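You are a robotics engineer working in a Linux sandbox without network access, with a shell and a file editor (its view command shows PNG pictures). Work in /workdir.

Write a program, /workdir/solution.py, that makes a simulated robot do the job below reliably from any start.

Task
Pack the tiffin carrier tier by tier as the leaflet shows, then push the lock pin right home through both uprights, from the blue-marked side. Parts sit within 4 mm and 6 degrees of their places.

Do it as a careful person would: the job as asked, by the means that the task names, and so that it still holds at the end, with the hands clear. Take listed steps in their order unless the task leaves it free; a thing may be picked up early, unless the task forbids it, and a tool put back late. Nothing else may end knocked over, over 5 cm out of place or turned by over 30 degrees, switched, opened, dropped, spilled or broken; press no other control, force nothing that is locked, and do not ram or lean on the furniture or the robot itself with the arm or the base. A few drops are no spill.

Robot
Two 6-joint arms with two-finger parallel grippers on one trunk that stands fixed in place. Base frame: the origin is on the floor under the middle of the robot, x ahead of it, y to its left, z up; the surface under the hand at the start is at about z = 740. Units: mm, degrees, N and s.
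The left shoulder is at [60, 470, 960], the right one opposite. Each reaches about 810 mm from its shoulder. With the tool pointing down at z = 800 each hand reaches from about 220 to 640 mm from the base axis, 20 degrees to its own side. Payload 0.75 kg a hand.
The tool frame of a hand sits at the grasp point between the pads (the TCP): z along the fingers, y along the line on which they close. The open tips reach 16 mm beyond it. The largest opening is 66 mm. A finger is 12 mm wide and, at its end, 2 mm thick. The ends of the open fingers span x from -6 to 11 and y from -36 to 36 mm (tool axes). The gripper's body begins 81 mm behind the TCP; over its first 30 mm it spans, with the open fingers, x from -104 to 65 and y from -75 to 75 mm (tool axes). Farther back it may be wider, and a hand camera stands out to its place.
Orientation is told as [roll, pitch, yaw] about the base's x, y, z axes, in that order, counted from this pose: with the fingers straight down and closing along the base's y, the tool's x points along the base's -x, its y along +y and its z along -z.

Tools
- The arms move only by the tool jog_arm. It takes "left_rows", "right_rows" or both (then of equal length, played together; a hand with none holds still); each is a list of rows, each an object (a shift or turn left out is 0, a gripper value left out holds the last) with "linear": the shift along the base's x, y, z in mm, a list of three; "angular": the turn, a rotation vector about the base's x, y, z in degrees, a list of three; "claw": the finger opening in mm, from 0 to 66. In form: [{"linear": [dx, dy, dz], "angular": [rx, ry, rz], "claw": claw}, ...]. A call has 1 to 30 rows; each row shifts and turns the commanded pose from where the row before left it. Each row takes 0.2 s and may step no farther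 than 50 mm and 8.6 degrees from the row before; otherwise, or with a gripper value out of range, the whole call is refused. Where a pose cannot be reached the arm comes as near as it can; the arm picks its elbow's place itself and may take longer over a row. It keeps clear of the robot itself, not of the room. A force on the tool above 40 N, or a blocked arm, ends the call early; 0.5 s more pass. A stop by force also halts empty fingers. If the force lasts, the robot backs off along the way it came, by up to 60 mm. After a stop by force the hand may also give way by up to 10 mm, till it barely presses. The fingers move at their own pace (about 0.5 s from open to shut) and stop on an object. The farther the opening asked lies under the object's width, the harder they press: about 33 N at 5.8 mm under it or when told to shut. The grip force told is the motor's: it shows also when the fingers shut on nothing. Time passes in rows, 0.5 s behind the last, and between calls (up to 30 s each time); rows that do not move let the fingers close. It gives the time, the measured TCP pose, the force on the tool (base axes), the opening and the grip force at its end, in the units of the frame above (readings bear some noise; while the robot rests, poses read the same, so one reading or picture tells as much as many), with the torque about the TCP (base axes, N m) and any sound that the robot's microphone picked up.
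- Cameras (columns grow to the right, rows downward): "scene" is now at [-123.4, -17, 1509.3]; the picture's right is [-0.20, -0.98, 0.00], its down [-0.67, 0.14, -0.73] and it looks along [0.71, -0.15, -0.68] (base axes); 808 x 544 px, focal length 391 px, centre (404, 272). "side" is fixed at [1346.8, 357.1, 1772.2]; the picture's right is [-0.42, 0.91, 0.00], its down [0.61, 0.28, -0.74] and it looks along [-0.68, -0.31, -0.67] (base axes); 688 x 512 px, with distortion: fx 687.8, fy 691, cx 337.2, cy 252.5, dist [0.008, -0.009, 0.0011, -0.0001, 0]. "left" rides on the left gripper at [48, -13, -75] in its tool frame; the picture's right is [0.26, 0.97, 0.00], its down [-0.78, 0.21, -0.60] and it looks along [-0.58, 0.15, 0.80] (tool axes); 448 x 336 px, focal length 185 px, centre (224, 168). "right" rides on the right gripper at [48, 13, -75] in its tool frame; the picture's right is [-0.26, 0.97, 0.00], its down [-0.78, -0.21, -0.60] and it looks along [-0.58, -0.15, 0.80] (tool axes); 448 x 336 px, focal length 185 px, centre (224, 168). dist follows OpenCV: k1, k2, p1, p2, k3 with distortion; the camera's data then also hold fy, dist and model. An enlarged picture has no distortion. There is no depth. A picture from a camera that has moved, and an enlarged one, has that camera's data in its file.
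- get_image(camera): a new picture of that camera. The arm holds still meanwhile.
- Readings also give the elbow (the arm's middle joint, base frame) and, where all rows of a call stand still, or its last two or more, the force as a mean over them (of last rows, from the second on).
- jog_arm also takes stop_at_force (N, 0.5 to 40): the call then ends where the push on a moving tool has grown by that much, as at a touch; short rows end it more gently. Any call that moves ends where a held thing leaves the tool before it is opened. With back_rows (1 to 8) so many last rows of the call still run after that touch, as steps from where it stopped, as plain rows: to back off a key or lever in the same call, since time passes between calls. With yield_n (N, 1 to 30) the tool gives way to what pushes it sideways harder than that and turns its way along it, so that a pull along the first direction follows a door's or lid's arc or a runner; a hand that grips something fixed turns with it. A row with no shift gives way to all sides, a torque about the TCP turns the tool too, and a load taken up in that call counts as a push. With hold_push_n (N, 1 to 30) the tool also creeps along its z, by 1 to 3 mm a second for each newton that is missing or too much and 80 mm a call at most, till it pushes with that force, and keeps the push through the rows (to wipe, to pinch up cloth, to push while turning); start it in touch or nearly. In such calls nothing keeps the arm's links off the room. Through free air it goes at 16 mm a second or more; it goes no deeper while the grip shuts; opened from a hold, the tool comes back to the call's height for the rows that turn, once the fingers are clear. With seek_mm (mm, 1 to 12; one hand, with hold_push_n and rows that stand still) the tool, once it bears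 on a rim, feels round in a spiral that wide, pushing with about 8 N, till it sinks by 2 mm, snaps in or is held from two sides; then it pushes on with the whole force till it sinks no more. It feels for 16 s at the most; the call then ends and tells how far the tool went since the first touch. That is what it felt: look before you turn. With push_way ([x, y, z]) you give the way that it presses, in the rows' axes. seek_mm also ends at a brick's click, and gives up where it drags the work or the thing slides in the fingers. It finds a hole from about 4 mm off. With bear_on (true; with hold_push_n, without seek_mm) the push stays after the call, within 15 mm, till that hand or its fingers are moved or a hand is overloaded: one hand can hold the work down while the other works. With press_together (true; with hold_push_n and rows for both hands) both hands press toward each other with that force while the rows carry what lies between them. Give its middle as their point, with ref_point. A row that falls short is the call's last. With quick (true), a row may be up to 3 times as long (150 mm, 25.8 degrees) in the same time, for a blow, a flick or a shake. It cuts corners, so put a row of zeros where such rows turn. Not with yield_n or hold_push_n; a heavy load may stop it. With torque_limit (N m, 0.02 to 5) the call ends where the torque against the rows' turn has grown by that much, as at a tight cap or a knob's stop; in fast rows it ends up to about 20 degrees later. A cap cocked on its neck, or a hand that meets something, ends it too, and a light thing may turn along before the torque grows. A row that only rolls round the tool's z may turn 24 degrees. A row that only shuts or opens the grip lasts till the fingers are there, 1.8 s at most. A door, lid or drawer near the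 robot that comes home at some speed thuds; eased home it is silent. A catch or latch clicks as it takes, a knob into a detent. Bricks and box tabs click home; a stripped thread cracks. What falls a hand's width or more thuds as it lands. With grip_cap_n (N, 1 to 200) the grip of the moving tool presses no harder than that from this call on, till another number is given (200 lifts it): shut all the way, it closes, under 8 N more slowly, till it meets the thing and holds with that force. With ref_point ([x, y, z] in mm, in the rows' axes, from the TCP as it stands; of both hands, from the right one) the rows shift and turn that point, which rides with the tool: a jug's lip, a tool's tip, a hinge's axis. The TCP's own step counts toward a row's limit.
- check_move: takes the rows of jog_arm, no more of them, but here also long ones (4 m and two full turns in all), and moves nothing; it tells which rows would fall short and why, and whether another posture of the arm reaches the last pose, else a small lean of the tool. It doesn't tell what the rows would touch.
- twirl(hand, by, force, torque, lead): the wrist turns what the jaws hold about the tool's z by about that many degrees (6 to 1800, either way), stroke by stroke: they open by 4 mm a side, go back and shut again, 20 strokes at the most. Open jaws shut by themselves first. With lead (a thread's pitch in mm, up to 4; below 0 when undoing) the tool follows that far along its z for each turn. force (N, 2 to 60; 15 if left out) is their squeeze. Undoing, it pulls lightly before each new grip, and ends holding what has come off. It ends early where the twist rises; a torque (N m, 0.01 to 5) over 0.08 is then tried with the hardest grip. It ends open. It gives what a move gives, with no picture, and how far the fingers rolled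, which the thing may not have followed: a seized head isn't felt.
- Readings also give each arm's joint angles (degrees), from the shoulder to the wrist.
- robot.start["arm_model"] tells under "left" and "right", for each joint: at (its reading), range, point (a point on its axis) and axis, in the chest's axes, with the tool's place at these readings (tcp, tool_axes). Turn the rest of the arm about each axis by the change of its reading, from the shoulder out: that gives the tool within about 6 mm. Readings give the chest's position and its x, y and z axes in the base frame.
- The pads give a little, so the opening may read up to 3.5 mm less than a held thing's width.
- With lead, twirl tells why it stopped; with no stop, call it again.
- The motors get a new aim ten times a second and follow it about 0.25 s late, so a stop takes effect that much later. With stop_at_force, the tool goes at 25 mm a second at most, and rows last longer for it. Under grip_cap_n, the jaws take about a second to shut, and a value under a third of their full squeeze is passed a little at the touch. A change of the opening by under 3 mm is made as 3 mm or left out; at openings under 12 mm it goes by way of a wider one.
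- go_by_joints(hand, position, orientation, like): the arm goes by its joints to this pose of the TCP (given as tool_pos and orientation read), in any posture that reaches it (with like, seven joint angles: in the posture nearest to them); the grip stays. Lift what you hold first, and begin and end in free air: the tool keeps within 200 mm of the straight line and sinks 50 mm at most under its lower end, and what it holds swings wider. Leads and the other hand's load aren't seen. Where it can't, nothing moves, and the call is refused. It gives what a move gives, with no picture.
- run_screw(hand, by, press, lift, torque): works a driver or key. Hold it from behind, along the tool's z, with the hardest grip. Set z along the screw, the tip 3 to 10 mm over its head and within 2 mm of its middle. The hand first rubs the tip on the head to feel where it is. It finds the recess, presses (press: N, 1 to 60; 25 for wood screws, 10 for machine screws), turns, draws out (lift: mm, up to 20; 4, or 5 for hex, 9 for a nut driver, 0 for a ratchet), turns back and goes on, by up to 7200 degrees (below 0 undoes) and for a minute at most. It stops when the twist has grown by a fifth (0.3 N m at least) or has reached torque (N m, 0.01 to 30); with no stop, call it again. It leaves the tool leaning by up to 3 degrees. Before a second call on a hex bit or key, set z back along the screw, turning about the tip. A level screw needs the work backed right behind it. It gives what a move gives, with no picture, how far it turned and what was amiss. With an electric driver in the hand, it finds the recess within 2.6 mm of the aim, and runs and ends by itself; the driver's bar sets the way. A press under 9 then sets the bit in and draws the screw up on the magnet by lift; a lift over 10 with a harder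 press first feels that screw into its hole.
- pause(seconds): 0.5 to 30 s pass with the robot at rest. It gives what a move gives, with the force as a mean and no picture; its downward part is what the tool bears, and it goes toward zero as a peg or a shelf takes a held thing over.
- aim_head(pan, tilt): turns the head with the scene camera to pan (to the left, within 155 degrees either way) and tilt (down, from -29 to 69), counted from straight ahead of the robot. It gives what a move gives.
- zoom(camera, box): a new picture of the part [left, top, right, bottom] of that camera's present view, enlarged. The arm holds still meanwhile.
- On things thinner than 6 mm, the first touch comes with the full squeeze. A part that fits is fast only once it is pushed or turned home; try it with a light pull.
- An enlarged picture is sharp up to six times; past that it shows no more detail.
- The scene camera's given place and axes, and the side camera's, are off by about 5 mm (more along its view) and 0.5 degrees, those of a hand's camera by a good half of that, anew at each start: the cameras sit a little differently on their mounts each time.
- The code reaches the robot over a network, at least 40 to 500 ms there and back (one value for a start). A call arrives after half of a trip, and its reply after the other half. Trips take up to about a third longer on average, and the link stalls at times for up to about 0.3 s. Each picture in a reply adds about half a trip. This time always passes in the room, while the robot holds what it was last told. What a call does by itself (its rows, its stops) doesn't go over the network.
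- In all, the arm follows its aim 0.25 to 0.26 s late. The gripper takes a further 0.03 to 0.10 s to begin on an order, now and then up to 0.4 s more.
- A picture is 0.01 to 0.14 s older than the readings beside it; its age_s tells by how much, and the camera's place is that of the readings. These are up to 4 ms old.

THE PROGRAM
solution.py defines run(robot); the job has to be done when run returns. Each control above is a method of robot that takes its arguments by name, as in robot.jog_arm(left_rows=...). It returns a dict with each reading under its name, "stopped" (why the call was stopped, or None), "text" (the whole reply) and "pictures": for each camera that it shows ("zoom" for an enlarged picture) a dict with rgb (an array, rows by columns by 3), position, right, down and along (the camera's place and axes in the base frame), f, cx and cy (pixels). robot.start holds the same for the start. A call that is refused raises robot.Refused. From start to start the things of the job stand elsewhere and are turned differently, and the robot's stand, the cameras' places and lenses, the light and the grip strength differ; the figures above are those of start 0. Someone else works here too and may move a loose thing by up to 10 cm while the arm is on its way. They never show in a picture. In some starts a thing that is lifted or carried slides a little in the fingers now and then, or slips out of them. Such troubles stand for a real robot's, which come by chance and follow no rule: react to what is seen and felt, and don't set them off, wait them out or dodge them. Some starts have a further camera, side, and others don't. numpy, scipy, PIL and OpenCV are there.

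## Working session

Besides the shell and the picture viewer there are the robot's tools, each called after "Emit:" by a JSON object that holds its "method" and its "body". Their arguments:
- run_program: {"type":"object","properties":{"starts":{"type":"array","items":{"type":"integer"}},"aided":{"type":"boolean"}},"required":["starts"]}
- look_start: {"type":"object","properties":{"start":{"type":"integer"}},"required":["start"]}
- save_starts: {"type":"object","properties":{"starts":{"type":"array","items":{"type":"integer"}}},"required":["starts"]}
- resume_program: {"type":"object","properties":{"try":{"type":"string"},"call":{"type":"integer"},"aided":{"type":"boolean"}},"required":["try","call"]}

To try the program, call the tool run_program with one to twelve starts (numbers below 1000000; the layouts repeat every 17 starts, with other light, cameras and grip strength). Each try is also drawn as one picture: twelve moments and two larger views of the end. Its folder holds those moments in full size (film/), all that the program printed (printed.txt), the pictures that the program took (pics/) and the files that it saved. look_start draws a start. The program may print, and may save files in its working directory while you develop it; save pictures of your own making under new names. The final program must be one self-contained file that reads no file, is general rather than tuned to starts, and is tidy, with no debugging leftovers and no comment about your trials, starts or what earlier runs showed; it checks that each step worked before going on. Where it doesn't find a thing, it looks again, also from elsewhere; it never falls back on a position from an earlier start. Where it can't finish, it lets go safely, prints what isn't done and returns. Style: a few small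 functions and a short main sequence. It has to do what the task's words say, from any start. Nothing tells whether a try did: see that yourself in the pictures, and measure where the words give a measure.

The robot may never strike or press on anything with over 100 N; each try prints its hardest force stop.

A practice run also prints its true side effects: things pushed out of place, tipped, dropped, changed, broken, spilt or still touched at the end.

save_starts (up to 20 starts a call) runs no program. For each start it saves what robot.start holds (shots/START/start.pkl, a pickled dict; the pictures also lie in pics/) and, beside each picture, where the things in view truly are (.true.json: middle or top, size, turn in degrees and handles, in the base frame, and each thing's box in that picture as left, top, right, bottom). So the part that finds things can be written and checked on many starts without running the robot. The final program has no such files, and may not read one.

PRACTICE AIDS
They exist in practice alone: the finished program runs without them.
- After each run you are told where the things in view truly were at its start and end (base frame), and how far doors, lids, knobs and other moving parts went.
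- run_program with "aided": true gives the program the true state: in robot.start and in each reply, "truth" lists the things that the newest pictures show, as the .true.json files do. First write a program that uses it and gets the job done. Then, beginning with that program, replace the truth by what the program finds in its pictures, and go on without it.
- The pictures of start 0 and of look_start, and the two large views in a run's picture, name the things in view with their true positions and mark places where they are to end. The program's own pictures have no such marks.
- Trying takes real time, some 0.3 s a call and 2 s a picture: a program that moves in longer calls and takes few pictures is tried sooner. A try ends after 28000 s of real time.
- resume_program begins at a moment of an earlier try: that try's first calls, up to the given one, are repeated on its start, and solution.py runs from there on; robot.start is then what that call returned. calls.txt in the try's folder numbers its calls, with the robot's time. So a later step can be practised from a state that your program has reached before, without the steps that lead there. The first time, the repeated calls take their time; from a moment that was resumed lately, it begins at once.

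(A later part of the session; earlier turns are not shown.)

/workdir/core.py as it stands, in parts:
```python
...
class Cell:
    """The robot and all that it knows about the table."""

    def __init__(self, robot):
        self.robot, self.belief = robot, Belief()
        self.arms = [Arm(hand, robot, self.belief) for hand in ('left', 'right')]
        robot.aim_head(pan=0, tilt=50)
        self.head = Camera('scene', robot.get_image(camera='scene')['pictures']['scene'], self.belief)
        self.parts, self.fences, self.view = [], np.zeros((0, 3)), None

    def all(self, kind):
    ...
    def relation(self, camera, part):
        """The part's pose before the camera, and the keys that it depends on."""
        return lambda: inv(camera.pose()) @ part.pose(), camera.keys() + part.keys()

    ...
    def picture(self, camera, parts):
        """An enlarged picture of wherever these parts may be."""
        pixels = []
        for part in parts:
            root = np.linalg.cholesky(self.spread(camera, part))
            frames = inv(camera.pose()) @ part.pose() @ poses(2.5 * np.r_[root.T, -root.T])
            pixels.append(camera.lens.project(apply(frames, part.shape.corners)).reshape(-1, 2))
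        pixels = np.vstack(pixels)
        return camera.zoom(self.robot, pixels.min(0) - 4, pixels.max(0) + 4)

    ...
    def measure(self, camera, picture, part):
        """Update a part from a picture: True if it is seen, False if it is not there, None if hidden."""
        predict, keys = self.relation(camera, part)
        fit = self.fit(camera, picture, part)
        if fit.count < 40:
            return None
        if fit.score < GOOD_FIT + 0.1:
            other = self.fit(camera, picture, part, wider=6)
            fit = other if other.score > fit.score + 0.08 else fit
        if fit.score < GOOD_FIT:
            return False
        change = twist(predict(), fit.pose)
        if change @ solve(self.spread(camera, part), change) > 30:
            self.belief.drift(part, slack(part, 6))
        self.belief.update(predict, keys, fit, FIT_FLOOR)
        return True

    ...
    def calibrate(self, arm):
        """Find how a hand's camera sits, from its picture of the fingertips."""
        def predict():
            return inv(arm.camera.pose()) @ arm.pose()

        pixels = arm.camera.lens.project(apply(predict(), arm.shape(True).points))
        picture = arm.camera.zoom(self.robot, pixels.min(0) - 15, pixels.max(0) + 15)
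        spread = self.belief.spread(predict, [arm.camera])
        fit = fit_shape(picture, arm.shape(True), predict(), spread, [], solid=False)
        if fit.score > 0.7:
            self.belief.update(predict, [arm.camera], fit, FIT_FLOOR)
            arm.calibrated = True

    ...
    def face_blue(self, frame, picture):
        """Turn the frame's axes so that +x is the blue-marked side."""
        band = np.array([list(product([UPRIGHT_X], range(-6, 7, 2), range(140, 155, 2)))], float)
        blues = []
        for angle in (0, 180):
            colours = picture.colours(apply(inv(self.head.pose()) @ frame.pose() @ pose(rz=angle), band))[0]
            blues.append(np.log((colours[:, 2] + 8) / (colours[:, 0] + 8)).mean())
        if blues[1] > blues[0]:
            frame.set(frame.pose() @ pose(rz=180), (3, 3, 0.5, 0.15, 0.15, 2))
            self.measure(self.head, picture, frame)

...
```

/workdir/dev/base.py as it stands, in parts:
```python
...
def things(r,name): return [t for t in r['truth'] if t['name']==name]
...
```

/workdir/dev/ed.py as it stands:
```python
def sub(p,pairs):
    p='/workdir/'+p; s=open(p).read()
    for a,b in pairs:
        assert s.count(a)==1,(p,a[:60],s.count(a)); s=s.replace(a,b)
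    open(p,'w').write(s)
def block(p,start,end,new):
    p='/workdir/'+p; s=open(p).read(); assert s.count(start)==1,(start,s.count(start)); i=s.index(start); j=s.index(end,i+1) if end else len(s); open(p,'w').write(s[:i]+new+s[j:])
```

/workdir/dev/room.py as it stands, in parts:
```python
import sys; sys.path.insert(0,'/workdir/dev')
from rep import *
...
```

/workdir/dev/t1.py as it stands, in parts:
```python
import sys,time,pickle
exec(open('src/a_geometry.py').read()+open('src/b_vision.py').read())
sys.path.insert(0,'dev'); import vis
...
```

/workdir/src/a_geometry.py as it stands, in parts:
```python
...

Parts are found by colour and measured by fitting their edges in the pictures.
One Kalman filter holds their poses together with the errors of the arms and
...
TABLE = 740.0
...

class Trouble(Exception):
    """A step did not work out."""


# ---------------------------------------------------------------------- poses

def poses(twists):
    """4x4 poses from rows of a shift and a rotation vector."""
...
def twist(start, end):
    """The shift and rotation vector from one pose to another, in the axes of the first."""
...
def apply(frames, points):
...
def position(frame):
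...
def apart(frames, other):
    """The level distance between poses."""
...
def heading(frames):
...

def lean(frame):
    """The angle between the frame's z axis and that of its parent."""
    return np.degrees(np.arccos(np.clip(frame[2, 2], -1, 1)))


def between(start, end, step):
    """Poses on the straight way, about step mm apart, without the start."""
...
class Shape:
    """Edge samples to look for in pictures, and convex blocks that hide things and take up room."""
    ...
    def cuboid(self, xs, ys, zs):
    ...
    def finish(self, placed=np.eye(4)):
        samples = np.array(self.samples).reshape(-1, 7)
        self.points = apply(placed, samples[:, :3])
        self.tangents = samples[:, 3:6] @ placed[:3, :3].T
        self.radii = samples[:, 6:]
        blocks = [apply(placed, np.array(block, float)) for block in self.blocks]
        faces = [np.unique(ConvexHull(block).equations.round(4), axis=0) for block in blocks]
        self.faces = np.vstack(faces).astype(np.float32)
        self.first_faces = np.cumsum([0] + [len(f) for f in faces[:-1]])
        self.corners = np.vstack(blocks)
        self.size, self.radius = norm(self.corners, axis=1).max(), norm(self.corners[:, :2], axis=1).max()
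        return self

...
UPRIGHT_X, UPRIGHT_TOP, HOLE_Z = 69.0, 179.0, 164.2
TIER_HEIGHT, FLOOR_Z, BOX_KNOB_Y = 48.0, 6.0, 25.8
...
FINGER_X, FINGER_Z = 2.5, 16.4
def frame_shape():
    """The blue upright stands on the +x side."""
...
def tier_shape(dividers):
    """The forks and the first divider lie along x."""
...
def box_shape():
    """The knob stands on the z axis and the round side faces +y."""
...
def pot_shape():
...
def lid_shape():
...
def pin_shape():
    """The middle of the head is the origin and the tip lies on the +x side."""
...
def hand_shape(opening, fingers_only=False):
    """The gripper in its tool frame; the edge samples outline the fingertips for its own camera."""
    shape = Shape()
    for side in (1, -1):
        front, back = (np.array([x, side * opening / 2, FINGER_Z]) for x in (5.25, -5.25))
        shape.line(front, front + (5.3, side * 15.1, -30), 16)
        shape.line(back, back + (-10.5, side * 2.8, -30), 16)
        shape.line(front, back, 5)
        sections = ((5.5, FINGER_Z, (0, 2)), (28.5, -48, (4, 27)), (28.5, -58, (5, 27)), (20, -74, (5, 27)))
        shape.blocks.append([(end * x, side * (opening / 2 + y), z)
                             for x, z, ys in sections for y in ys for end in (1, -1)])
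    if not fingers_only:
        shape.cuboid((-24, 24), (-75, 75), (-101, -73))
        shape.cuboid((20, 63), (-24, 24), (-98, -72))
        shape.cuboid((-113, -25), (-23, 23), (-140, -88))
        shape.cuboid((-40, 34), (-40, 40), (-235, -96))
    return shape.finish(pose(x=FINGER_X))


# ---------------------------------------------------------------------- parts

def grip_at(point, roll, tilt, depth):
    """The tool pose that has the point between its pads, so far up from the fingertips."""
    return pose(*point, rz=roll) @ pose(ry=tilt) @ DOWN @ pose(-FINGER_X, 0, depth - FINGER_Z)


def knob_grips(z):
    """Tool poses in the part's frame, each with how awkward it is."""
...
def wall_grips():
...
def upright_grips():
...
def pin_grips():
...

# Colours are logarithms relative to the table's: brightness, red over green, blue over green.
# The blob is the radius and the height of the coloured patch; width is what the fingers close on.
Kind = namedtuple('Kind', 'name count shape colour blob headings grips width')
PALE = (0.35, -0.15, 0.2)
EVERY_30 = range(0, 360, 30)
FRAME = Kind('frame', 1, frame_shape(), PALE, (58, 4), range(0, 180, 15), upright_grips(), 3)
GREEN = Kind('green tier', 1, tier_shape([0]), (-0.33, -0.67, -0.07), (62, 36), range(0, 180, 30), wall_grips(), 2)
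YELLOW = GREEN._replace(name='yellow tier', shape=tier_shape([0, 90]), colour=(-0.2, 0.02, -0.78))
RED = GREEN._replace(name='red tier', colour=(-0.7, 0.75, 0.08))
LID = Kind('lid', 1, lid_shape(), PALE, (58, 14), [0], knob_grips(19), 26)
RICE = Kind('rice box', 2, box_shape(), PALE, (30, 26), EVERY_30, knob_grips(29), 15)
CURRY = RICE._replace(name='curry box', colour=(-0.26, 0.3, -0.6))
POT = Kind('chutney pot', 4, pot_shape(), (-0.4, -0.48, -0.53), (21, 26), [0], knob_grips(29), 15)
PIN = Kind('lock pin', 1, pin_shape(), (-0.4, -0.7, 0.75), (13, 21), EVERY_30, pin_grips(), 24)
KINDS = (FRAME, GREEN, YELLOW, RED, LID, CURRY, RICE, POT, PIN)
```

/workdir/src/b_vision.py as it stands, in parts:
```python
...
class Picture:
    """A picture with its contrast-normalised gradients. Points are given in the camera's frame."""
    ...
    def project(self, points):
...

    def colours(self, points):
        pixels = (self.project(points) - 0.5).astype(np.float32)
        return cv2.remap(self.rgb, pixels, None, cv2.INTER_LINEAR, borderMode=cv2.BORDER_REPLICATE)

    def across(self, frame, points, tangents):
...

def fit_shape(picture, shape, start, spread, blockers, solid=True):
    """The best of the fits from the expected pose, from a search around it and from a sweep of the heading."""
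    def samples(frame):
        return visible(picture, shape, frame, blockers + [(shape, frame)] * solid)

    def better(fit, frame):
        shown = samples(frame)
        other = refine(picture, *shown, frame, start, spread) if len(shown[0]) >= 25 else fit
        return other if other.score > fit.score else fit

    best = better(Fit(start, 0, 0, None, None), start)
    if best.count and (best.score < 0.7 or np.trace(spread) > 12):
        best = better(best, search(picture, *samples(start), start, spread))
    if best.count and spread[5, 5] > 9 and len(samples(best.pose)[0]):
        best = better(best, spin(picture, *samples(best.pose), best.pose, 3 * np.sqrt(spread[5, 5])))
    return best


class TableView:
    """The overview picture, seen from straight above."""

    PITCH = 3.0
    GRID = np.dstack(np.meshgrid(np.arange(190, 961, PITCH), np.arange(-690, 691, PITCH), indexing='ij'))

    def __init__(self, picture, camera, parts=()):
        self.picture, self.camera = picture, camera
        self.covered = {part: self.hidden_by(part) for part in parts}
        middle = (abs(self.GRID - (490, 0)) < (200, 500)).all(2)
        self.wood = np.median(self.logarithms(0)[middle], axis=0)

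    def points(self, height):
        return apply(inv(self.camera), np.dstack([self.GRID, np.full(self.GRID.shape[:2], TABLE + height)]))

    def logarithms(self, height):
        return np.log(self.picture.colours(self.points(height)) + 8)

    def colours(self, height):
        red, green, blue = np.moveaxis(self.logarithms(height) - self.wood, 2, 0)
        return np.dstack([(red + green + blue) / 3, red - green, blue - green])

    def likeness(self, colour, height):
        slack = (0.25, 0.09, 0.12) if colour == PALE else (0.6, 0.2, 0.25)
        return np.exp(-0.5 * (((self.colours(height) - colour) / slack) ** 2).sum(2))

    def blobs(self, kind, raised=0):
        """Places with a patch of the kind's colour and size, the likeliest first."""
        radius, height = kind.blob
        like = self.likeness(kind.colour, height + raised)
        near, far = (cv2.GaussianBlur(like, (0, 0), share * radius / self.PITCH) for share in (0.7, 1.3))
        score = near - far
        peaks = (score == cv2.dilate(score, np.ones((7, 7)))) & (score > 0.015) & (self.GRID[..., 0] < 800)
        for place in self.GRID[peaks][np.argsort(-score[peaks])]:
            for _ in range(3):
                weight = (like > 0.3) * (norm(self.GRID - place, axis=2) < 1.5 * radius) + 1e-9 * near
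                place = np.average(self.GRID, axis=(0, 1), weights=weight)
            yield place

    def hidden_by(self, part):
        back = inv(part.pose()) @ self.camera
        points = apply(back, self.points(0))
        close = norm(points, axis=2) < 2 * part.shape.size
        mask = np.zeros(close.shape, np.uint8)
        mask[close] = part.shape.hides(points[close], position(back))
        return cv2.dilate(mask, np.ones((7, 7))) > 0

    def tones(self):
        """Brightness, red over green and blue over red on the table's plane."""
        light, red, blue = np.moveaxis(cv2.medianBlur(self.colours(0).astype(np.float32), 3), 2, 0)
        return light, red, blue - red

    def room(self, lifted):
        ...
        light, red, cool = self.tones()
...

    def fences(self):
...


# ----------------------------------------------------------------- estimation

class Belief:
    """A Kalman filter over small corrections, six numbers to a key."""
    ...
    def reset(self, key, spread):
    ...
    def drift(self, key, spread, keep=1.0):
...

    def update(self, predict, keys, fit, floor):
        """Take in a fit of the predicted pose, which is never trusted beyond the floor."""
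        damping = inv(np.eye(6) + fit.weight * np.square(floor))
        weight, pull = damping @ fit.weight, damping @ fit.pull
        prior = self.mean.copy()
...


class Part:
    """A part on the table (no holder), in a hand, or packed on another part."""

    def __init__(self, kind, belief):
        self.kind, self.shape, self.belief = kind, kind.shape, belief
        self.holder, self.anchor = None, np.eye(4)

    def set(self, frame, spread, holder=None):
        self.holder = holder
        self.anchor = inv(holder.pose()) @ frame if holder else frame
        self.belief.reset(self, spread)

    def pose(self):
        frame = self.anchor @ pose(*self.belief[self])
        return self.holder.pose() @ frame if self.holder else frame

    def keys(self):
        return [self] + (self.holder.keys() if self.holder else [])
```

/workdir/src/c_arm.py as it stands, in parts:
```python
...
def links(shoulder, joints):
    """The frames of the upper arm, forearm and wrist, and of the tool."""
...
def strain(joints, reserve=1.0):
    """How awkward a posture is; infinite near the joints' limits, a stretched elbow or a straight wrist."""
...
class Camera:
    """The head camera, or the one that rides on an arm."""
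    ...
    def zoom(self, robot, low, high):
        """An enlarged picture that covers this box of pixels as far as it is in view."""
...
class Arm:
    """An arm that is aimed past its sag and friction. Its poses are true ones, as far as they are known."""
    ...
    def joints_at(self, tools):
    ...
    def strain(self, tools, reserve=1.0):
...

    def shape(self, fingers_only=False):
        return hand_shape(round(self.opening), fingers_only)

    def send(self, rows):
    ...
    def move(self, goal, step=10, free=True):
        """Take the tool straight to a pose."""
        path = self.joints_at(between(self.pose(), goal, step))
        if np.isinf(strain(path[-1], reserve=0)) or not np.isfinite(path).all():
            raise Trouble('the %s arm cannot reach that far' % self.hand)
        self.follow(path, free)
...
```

View /workdir/start0/pics/000_scene.png

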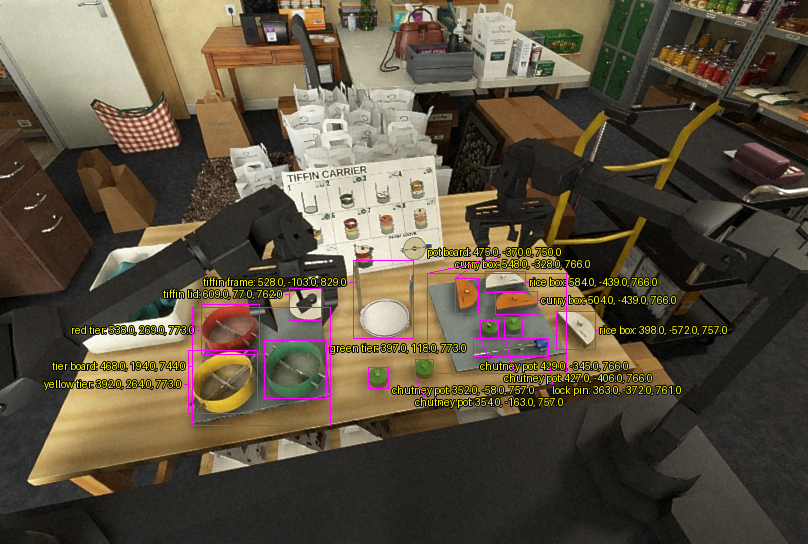

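```bash
cd /workdir && mkdir -p bak && cp -r src bak/src_017 && cat > /tmp/e1.py <<'EOF'
import sys; sys.path.insert(0,'/workdir/dev')
from ed import *
sub('src/a_geometry.py',[
('''class Trouble(Exception):
    """A step did not work out."""
''','''class Trouble(Exception):
    """A step did not work out, but may after a new look."""


class Stuck(Exception):
    """The job cannot be finished."""
'''),
('''def lean(frame):
    """The angle between the frame's z axis and that of its parent."""
    return np.degrees(np.arccos(np.clip(frame[2, 2], -1, 1)))
''','''def level(frame, z):
    """The pose set upright at that height."""
    return pose(*position(frame)[:2], z, rz=heading(frame))
'''),
('''        blocks = [apply(placed, np.array(block, float)) for block in self.blocks]
        faces = [np.unique(ConvexHull(block).equations.round(4), axis=0) for block in blocks]
''','''        self.blocks = [apply(placed, np.array(block, float)) for block in self.blocks]
        faces = [np.unique(ConvexHull(block).equations.round(4), axis=0) for block in self.blocks]
'''),
('''        self.corners = np.vstack(blocks)
''','''        self.corners = np.vstack(self.blocks)
'''),
('''    return shape.finish(pose(x=FINGER_X))
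''','''    return shape.finish(pose(x=FINGER_X))


@lru_cache(maxsize=None)
def forearm_shape():
    shape = Shape()
    shape.cuboid((-40, 340), (-48, 48), (-48, 48))
    return shape.finish()
'''),
])
block('src/a_geometry.py','# Colours are logarithms',None,'''# Colours are logarithms relative to the table's: brightness, red over green, blue over green.
# The blob is the radius and the height of the coloured patch; width is what the fingers close on.
# Freedom tells which of the three shifts and three turns make a difference to a part.
Kind = namedtuple('Kind', 'name count shape colour blob headings freedom grips width')
PALE = (0.35, -0.15, 0.2)
ANY, ROUND, FLAT = np.ones(6), np.array([1, 1, 1, 1, 1, 0.01]), np.array([1, 1, 0.05, 0.02, 0.02, 1])
EVERY_30, EVERY_90 = range(0, 360, 30), range(0, 360, 90)
FRAME = Kind('frame', 1, frame_shape(), PALE, (58, 4), range(0, 180, 15), ANY, upright_grips(), 3)
GREEN = Kind('green tier', 1, tier_shape([0]), (-0.33, -0.67, -0.07), (62, 36), range(0, 180, 30), ANY, wall_grips(), 2)
YELLOW = GREEN._replace(name='yellow tier', shape=tier_shape([0, 90]), colour=(-0.2, 0.02, -0.78))
RED = GREEN._replace(name='red tier', colour=(-0.7, 0.75, 0.08))
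LID = Kind('lid', 1, lid_shape(), PALE, (58, 14), EVERY_90, ROUND, knob_grips(17), 26)
RICE = Kind('rice box', 2, box_shape(), PALE, (30, 26), EVERY_30, ANY, knob_grips(29), 15)
CURRY = RICE._replace(name='curry box', colour=(-0.26, 0.3, -0.6))
POT = Kind('chutney pot', 4, pot_shape(), (-0.4, -0.48, -0.53), (21, 26), EVERY_90, ROUND, knob_grips(29), 15)
PIN = Kind('lock pin', 1, pin_shape(), (-0.4, -0.7, 0.75), (13, 21), EVERY_30, np.roll(ROUND, -2), pin_grips(), 24)
KINDS = (FRAME, GREEN, YELLOW, RED, LID, CURRY, RICE, POT, PIN)
''')

sub('src/b_vision.py',[
('''    def colours(self, points):
        pixels = (self.project(points) - 0.5).astype(np.float32)
        return cv2.remap(self.rgb, pixels, None, cv2.INTER_LINEAR, borderMode=cv2.BORDER_REPLICATE)
''','''    def sample(self, image, points):
        """An image of this picture's size, read where the points show; zero outside."""
        return cv2.remap(image, (self.project(points) - 0.5).astype(np.float32), None, cv2.INTER_LINEAR)

    def outline(self, shape, frame):
        image = np.zeros(self.rgb.shape[:2], np.uint8)
        for block in shape.blocks:
            pixels = np.clip(self.project(apply(frame, block)), -9000, 9000).astype(np.int32)
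            cv2.fillConvexPoly(image, cv2.convexHull(pixels), 1)
        return image
'''),
('''def fit_shape(picture''','''def fit_floor(frame):
    """The spread that is left in the best of fits: most along the line of sight, where only size tells."""
    sight = np.r_[0.01 * position(inv(frame)), 0, 0, 0]
    return np.diag(np.square(np.repeat((0.25, 0.15), 3))) + np.outer(sight, sight)


def fit_shape(picture'''),
('''np.trace(spread) > 12''','''np.trace(spread - fit_floor(start)) > 12'''),
('''    def update(self, predict, keys, fit, floor):
        """Take in a fit of the predicted pose, which is never trusted beyond the floor."""
        damping = inv(np.eye(6) + fit.weight * np.square(floor))
''','''    def update(self, predict, keys, fit):
        """Take in a fit of the predicted pose."""
        damping = inv(np.eye(6) + fit.weight @ fit_floor(fit.pose))
'''),
])
block('src/b_vision.py','class TableView:','# ----------------------------------------------------------------- estimation','''class TableView:
    """A picture as the table would look from straight above, with the outlines of some known parts."""

    PITCH = 3.0
    GRID = np.dstack(np.meshgrid(np.arange(190, 961, PITCH), np.arange(-690, 691, PITCH), indexing='ij'))

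    def __init__(self, picture, camera, parts):
        self.picture, self.camera = picture, camera
        self.outlines = {part: picture.outline(part.shape, inv(camera) @ part.pose()) for part in parts}
        colours = self.sample(picture.rgb, 0)[(abs(self.GRID - (490, 0)) < (200, 500)).all(2)]
        self.wood = np.log(np.median(colours[colours.any(1)], axis=0) + 8)

    def sample(self, image, height):
        points = np.dstack([self.GRID, np.full(self.GRID.shape[:2], TABLE + height)])
        return self.picture.sample(image, apply(inv(self.camera), points))

    def covered(self, parts, height=0, margin=9):
        image = sum((self.outlines.get(part, 0) for part in parts), np.zeros(self.picture.rgb.shape[:2], np.uint8))
        return cv2.dilate(self.sample(image, height), np.ones((2 * int(margin / self.PITCH) + 1,) * 2)) > 0

    def colours(self, height):
        red, green, blue = np.moveaxis(np.log(self.sample(self.picture.rgb, height) + 8) - self.wood, 2, 0)
        return np.dstack([(red + green + blue) / 3, red - green, blue - green])

    def blobs(self, kind, raised):
        """Points on patches of the kind's colour and size, outside the known parts, the likeliest first."""
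        radius, height = kind.blob[0], kind.blob[1] + raised
        slack = (0.25, 0.09, 0.12) if kind.colour == PALE else (0.6, 0.2, 0.25)
        like = np.exp(-0.5 * (((self.colours(height) - kind.colour) / slack) ** 2).sum(2))
        like *= ~self.covered(self.outlines, height, margin=3)
        near, far = (cv2.GaussianBlur(like, (0, 0), share * radius / self.PITCH) for share in (0.7, 1.3))
        score = near - far
        peaks = (score == cv2.dilate(score, np.ones((7, 7)))) & (score > 0.015) & (self.GRID[..., 0] < 800)
        for place in self.GRID[peaks][np.argsort(-score[peaks])]:
            for _ in range(3):
                weight = (like > 0.3) * (norm(self.GRID - place, axis=2) < 1.5 * radius) + 1e-9 * near
                place = np.average(self.GRID, axis=(0, 1), weights=weight)
            yield np.r_[place, TABLE + height]

    def tones(self):
        """Brightness, red over green and blue over red on the table's plane."""
        light, red, blue = np.moveaxis(cv2.medianBlur(self.colours(0).astype(np.float32), 3), 2, 0)
        return light, red, blue - red

    def cells(self, points):
        index = np.round((points[..., :2] - self.GRID[0, 0]) / self.PITCH).astype(int)
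        return tuple(np.moveaxis(np.clip(index, 0, np.array(self.GRID.shape[:2]) - 1), -1, 0))

    def room(self, lifted, points):
        """For each grid point, how far the bare table reaches around it, without the lifted parts and up to the points."""
        light, red, cool = self.tones()
        bare = (light > -0.8) & (abs(red) < 0.25) & (cool > -0.55) & (cool < 0.22 + 0.4 * np.maximum(light, 0))
        bare &= cv2.morphologyEx(light, cv2.MORPH_GRADIENT, np.ones((3, 3))) < 0.3
        bare = cv2.medianBlur((bare | self.covered(lifted)).astype(np.uint8), 3)
        taken = np.zeros_like(bare)
        taken[self.cells(points)] = taken[[0, -1]] = taken[:, [0, -1]] = 1
        bare[cv2.dilate(taken, np.ones((5, 5))) > 0] = 0
        return cv2.distanceTransform(bare, cv2.DIST_L2, 5) * self.PITCH

    def fences(self):
        """Points on a wall along the foot of the tall white things at the back, such as the leaflet."""
        light, _, cool = self.tones()
        white = ((light > -0.2) & (cool > 0.27) & ~self.covered(self.outlines)).astype(np.uint8)
        for operation, size in ((cv2.MORPH_CLOSE, (3, 31)), (cv2.MORPH_OPEN, (15, 15))):
            white = cv2.morphologyEx(white, operation, np.ones(size))
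        labels = cv2.connectedComponents(white)[1]
        tall = (np.isin(labels, labels[-30:]) & (labels > 0)).astype(np.uint8)
        foot = self.GRID[tall > cv2.erode(tall, np.ones((3, 3)))][::4]
        return np.array([(*place, TABLE + z) for place in foot for z in range(20, 261, 30)]).reshape(-1, 3)


''')
block('src/b_vision.py','class Part:',None,'''class Part:
    """A part that lies loose (no holder), is in a hand, or is packed on another part."""

    def __init__(self, kind, belief):
        self.kind, self.shape, self.belief = kind, kind.shape, belief
        self.holder, self.anchor, self.known, self.moves = None, np.eye(4), False, 0

    def set(self, frame, spread, holder=None):
        self.holder, self.known = holder, True
        self.anchor = inv(holder.pose()) @ frame if holder else frame
        self.belief.reset(self, spread * self.freedom())

    def lose(self):
        self.holder, self.known = None, False

    def loosen(self, shift, turn):
        self.belief.drift(self, np.repeat((shift, turn), 3) * self.freedom())

    def root(self):
        """The part that this one is packed into in the end, or itself."""
        return self.holder.root() if isinstance(self.holder, Part) else self

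    def freedom(self):
        """The frame stays flat on the table, and so does all that is packed into it."""
        return self.kind.freedom * (FLAT if self.root().kind is FRAME and not self.root().holder else ANY)

    def pose(self):
        frame = self.anchor @ pose(*self.belief[self])
        return self.holder.pose() @ frame if self.holder else frame

    def keys(self):
        return [self] + (self.holder.keys() if self.holder else [])
''')
sub('src/c_arm.py',[
('''    def shape(self, fingers_only=False):
        return hand_shape(round(self.opening), fingers_only)
''','''    def within_reach(self, tool, reserve):
        """The tool pose, leaned towards the shoulder as far as need be."""
        x, y, _ = self.shoulder - position(tool)
        leans = poses(np.arange(40)[:, None] * np.array([0, 0, 0, -y, x, 0]) / np.hypot(x, y))
        leaned = pose(*position(tool)) @ leans @ pose(*-position(tool)) @ tool
        return leaned[np.isfinite(self.strain(leaned, reserve)).argmax()]

    def fingers(self):
        return hand_shape(round(self.opening), True)

    def shapes(self):
        """The gripper and the forearm, each with its pose."""
        return [(hand_shape(round(self.opening)), self.pose()), (forearm_shape(), links(self.shoulder, self.joints)[1])]
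'''),
('''        """Take the tool straight to a pose."""
        path = self.joints_at(between(self.pose(), goal, step))
        if np.isinf(strain(path[-1], reserve=0)) or not np.isfinite(path).all():
''','''        """Take the tool straight to a pose; it leans where it could not get there otherwise."""
        path = self.joints_at(np.array([self.within_reach(tool, 0.2) for tool in between(self.pose(), goal, step)]))
        if np.isinf(strain(path[-1], reserve=0)) or not np.isfinite(path).all():
'''),
])
EOF
python3 /tmp/e1.py
cat > src/d_cell.py <<'EOF'


# -------------------------------------------------------------------- looking

FAIR_FIT, GOOD_FIT, SURE_FIT = 0.5, 0.58, 0.7


class Cell:
    """The robot and all that it knows about the table."""

    def __init__(self, robot):
        self.robot, self.belief = robot, Belief()
        self.arms = [Arm(hand, robot, self.belief) for hand in ('left', 'right')]
        robot.aim_head(pan=0, tilt=50)
        self.head = Camera('scene', robot.get_image(camera='scene')['pictures']['scene'], self.belief)
        self.stock = [Part(kind, self.belief) for kind in KINDS for _ in range(kind.count)]
        self.frame, self.fences, self.view, self.stale = self.stock[0], np.zeros((0, 3)), None, True

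    def known(self, *kinds):
        return [part for part in self.stock if part.root().known and any(part.kind is kind for kind in kinds or KINDS)]

    def missing(self, kind):
        return [part for part in self.stock if part.kind is kind and not part.known]

    def packed(self, *kinds):
        return [part for kind in kinds for part in self.stock if part.kind is kind and part.root() is not part]

    def held(self, arm=None):
        return next((part for part in self.stock if part.holder in ([arm] if arm else self.arms)), None)

    def blockers(self, camera, part):
        shapes = [(other.shape, other.pose()) for other in self.known() if other is not part]
        for arm in self.arms:
            shapes += [(arm.fingers(), arm.pose())] if arm is camera.arm else arm.shapes()
        return [(shape, inv(camera.pose()) @ place) for shape, place in shapes]

    def relation(self, camera, part):
        """The part's pose before the camera, and the keys that it depends on."""
        return lambda: inv(camera.pose()) @ part.pose(), camera.keys() + part.keys()

    def spread(self, camera, part):
        predict, keys = self.relation(camera, part)
        return self.belief.spread(predict, keys) + fit_floor(predict()) + 0.15 * np.eye(6)

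    def picture(self, camera, parts):
        """An enlarged picture of wherever these parts may be."""
        pixels = []
        for part in parts:
            root = np.linalg.cholesky(self.spread(camera, part))
            frames = inv(camera.pose()) @ part.pose() @ poses(2.5 * np.r_[root.T, -root.T])
            pixels.append(camera.lens.project(apply(frames, part.shape.corners)).reshape(-1, 2))
        pixels = np.vstack(pixels)
        return camera.zoom(self.robot, pixels.min(0) - 4, pixels.max(0) + 4)

    def fit(self, camera, picture, part, wider=0):
        spread = self.spread(camera, part) + np.diag(np.square(wider * part.freedom()))
        return fit_shape(picture, part.shape, inv(camera.pose()) @ part.pose(), spread, self.blockers(camera, part))

    def measure(self, camera, picture, part):
        """Update a part from a picture: True if it is seen, False if it is not there, None if hidden."""
        predict, keys = self.relation(camera, part)
        fit = self.fit(camera, picture, part)
        shown = fit.count
        if shown < 30:
            return None
        for wider in (6, 0, 9):
            if fit.score < GOOD_FIT:
                other = self.fit(camera, picture, part, wider)
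                fit = other if other.score > fit.score + 0.01 * wider else fit
        change = twist(predict(), fit.pose)
        jumped = change @ solve(self.spread(camera, part), change) > 30
        if fit.score < (GOOD_FIT if jumped else FAIR_FIT):
            return False if shown >= 60 else None
        if jumped:
            part.root().loosen(6, 6)
        self.belief.update(predict, keys, fit)
        return True

    def look(self, camera, *parts):
        picture = self.picture(camera, parts)
        return [self.measure(camera, picture, part) for part in parts]

    def calibrate(self, arm):
        """Find how a hand's camera sits, from its picture of the fingertips."""
        def predict():
            return inv(arm.camera.pose()) @ arm.pose()

        pixels = arm.camera.lens.project(apply(predict(), arm.fingers().points))
        picture = arm.camera.zoom(self.robot, pixels.min(0) - 15, pixels.max(0) + 15)
        fit = fit_shape(picture, arm.fingers(), predict(), self.belief.spread(predict, [arm.camera]), [], solid=False)
        if fit.score > SURE_FIT:
            self.belief.update(predict, [arm.camera], fit)
            arm.calibrated = True

    def find(self, camera, part, places, tilts):
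        """Try to find a missing part about one of these places on a line of sight, turned any way."""
        kind = part.kind
        middle = apply(inv(camera.pose()), places[-1:] + (0, 0, 0.4 * kind.shape.corners[:, 2].max()))[0]
        pixel, half = camera.lens.project(middle), 0.8 * (kind.shape.size + 40) * camera.lens.focal / middle[2]
        picture, best = camera.zoom(self.robot, pixel - half, pixel + half), None
        for tilt, place in product(tilts, places):
            spread = np.array([13, 13, 4 + tilt / 3, tilt, tilt, 90 / len(kind.headings)])
            for angle in kind.headings:
                part.set(pose(*place, rz=angle), spread)
                fit = self.fit(camera, picture, part)
                if fit.count >= 60 and fit.score > (best[0].score + 0.002 * tilt if best else GOOD_FIT):
                    best = fit, place, spread
            if best and best[0].score > SURE_FIT:
                break
        part.lose()
        twins = [other for other in self.known() if other.kind.width == kind.width]
        if not best or any(norm(twist(camera.pose() @ best[0].pose, other.pose())[:3]) < 15 for other in twins):
            return False
        fit, place, spread = best
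        part.set(level(camera.pose() @ fit.pose, place[2]), spread)
        self.belief.update(*self.relation(camera, part), fit)
        if kind is FRAME:
            self.face_blue(camera, picture)
        return True

    def face_blue(self, camera, picture):
        """Turn the frame's axes so that +x is the blue-marked side."""
        band = np.array([list(product([UPRIGHT_X], range(-6, 7, 2), range(140, 155, 2)))], float)
        blues = []
        for angle in (0, 180):
            points = apply(inv(camera.pose()) @ self.frame.pose() @ pose(rz=angle), band)
            red, _, blue = picture.sample(picture.rgb, points)[0].T
            blues.append(np.log((blue + 8) / (red + 8)).mean())
        if blues[1] > blues[0]:
            self.frame.set(self.frame.pose() @ pose(rz=180), 3)
            self.measure(camera, picture, self.frame)

    def places(self, camera, kind, spot, thorough):
        """Where a part may stand whose patch shows at that spot: on the table or, if thorough, on other things."""
        ray = position(camera.pose()) - spot
        rest = np.r_[spot[:2], TABLE + (0 if kind is FRAME else 18 if kind is PIN else 5)]
        if not thorough:
            return rest[None]
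        if kind is FRAME:
            return rest + np.outer((0, -25, 25), ray * (1, 1, 0) / ray[2])
        top = 5 + (TIER_HEIGHT - 5) * len(self.packed(GREEN, YELLOW, RED))
        stacked = rest + np.outer((max(top - 42, 0), top, 150), ray / ray[2])
        near = [place for place in stacked for frame in self.known(FRAME) if apart(pose(*place), frame.pose()) < 100]
        return np.array([rest, rest + 25 * ray / ray[2], *near])

    def find_all(self, camera, picture, kind, thorough=False):
        """Try the likeliest patches of the kind's colour; whether all of its parts are known then."""
        top = self.packed(GREEN, YELLOW, RED)[-1:] if kind is FRAME else []
        view = TableView(picture, camera.pose(), self.known(kind) if thorough else self.known())
        misses = 0
        for spot in view.blobs(top[0].kind, top[0].pose()[2, 3] - TABLE) if top else view.blobs(kind, 0):
            if not self.missing(kind) or misses == 4:
                break
            places = self.places(camera, kind, spot, thorough)
            misses += not self.find(camera, self.missing(kind)[0], places, (2, 7, 20) if thorough else (2, 7))
        return not self.missing(kind)

    def overview(self, camera):
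        return Picture(self.robot.get_image(camera=camera.name)['pictures'][camera.name])

    def survey(self):
        """Check the parts that lie loose, and look for those that are missing."""
        for part in self.known():
            if not part.holder and self.look(self.head, part) == [False]:
                part.lose()
        picture = self.overview(self.head)
        for kind in filter(self.missing, KINDS):
            self.find_all(self.head, picture, kind)
        self.view = TableView(picture, self.head.pose(), self.known())
        self.fences, self.stale = self.view.fences(), False
EOF
```

```text
(no output)
```

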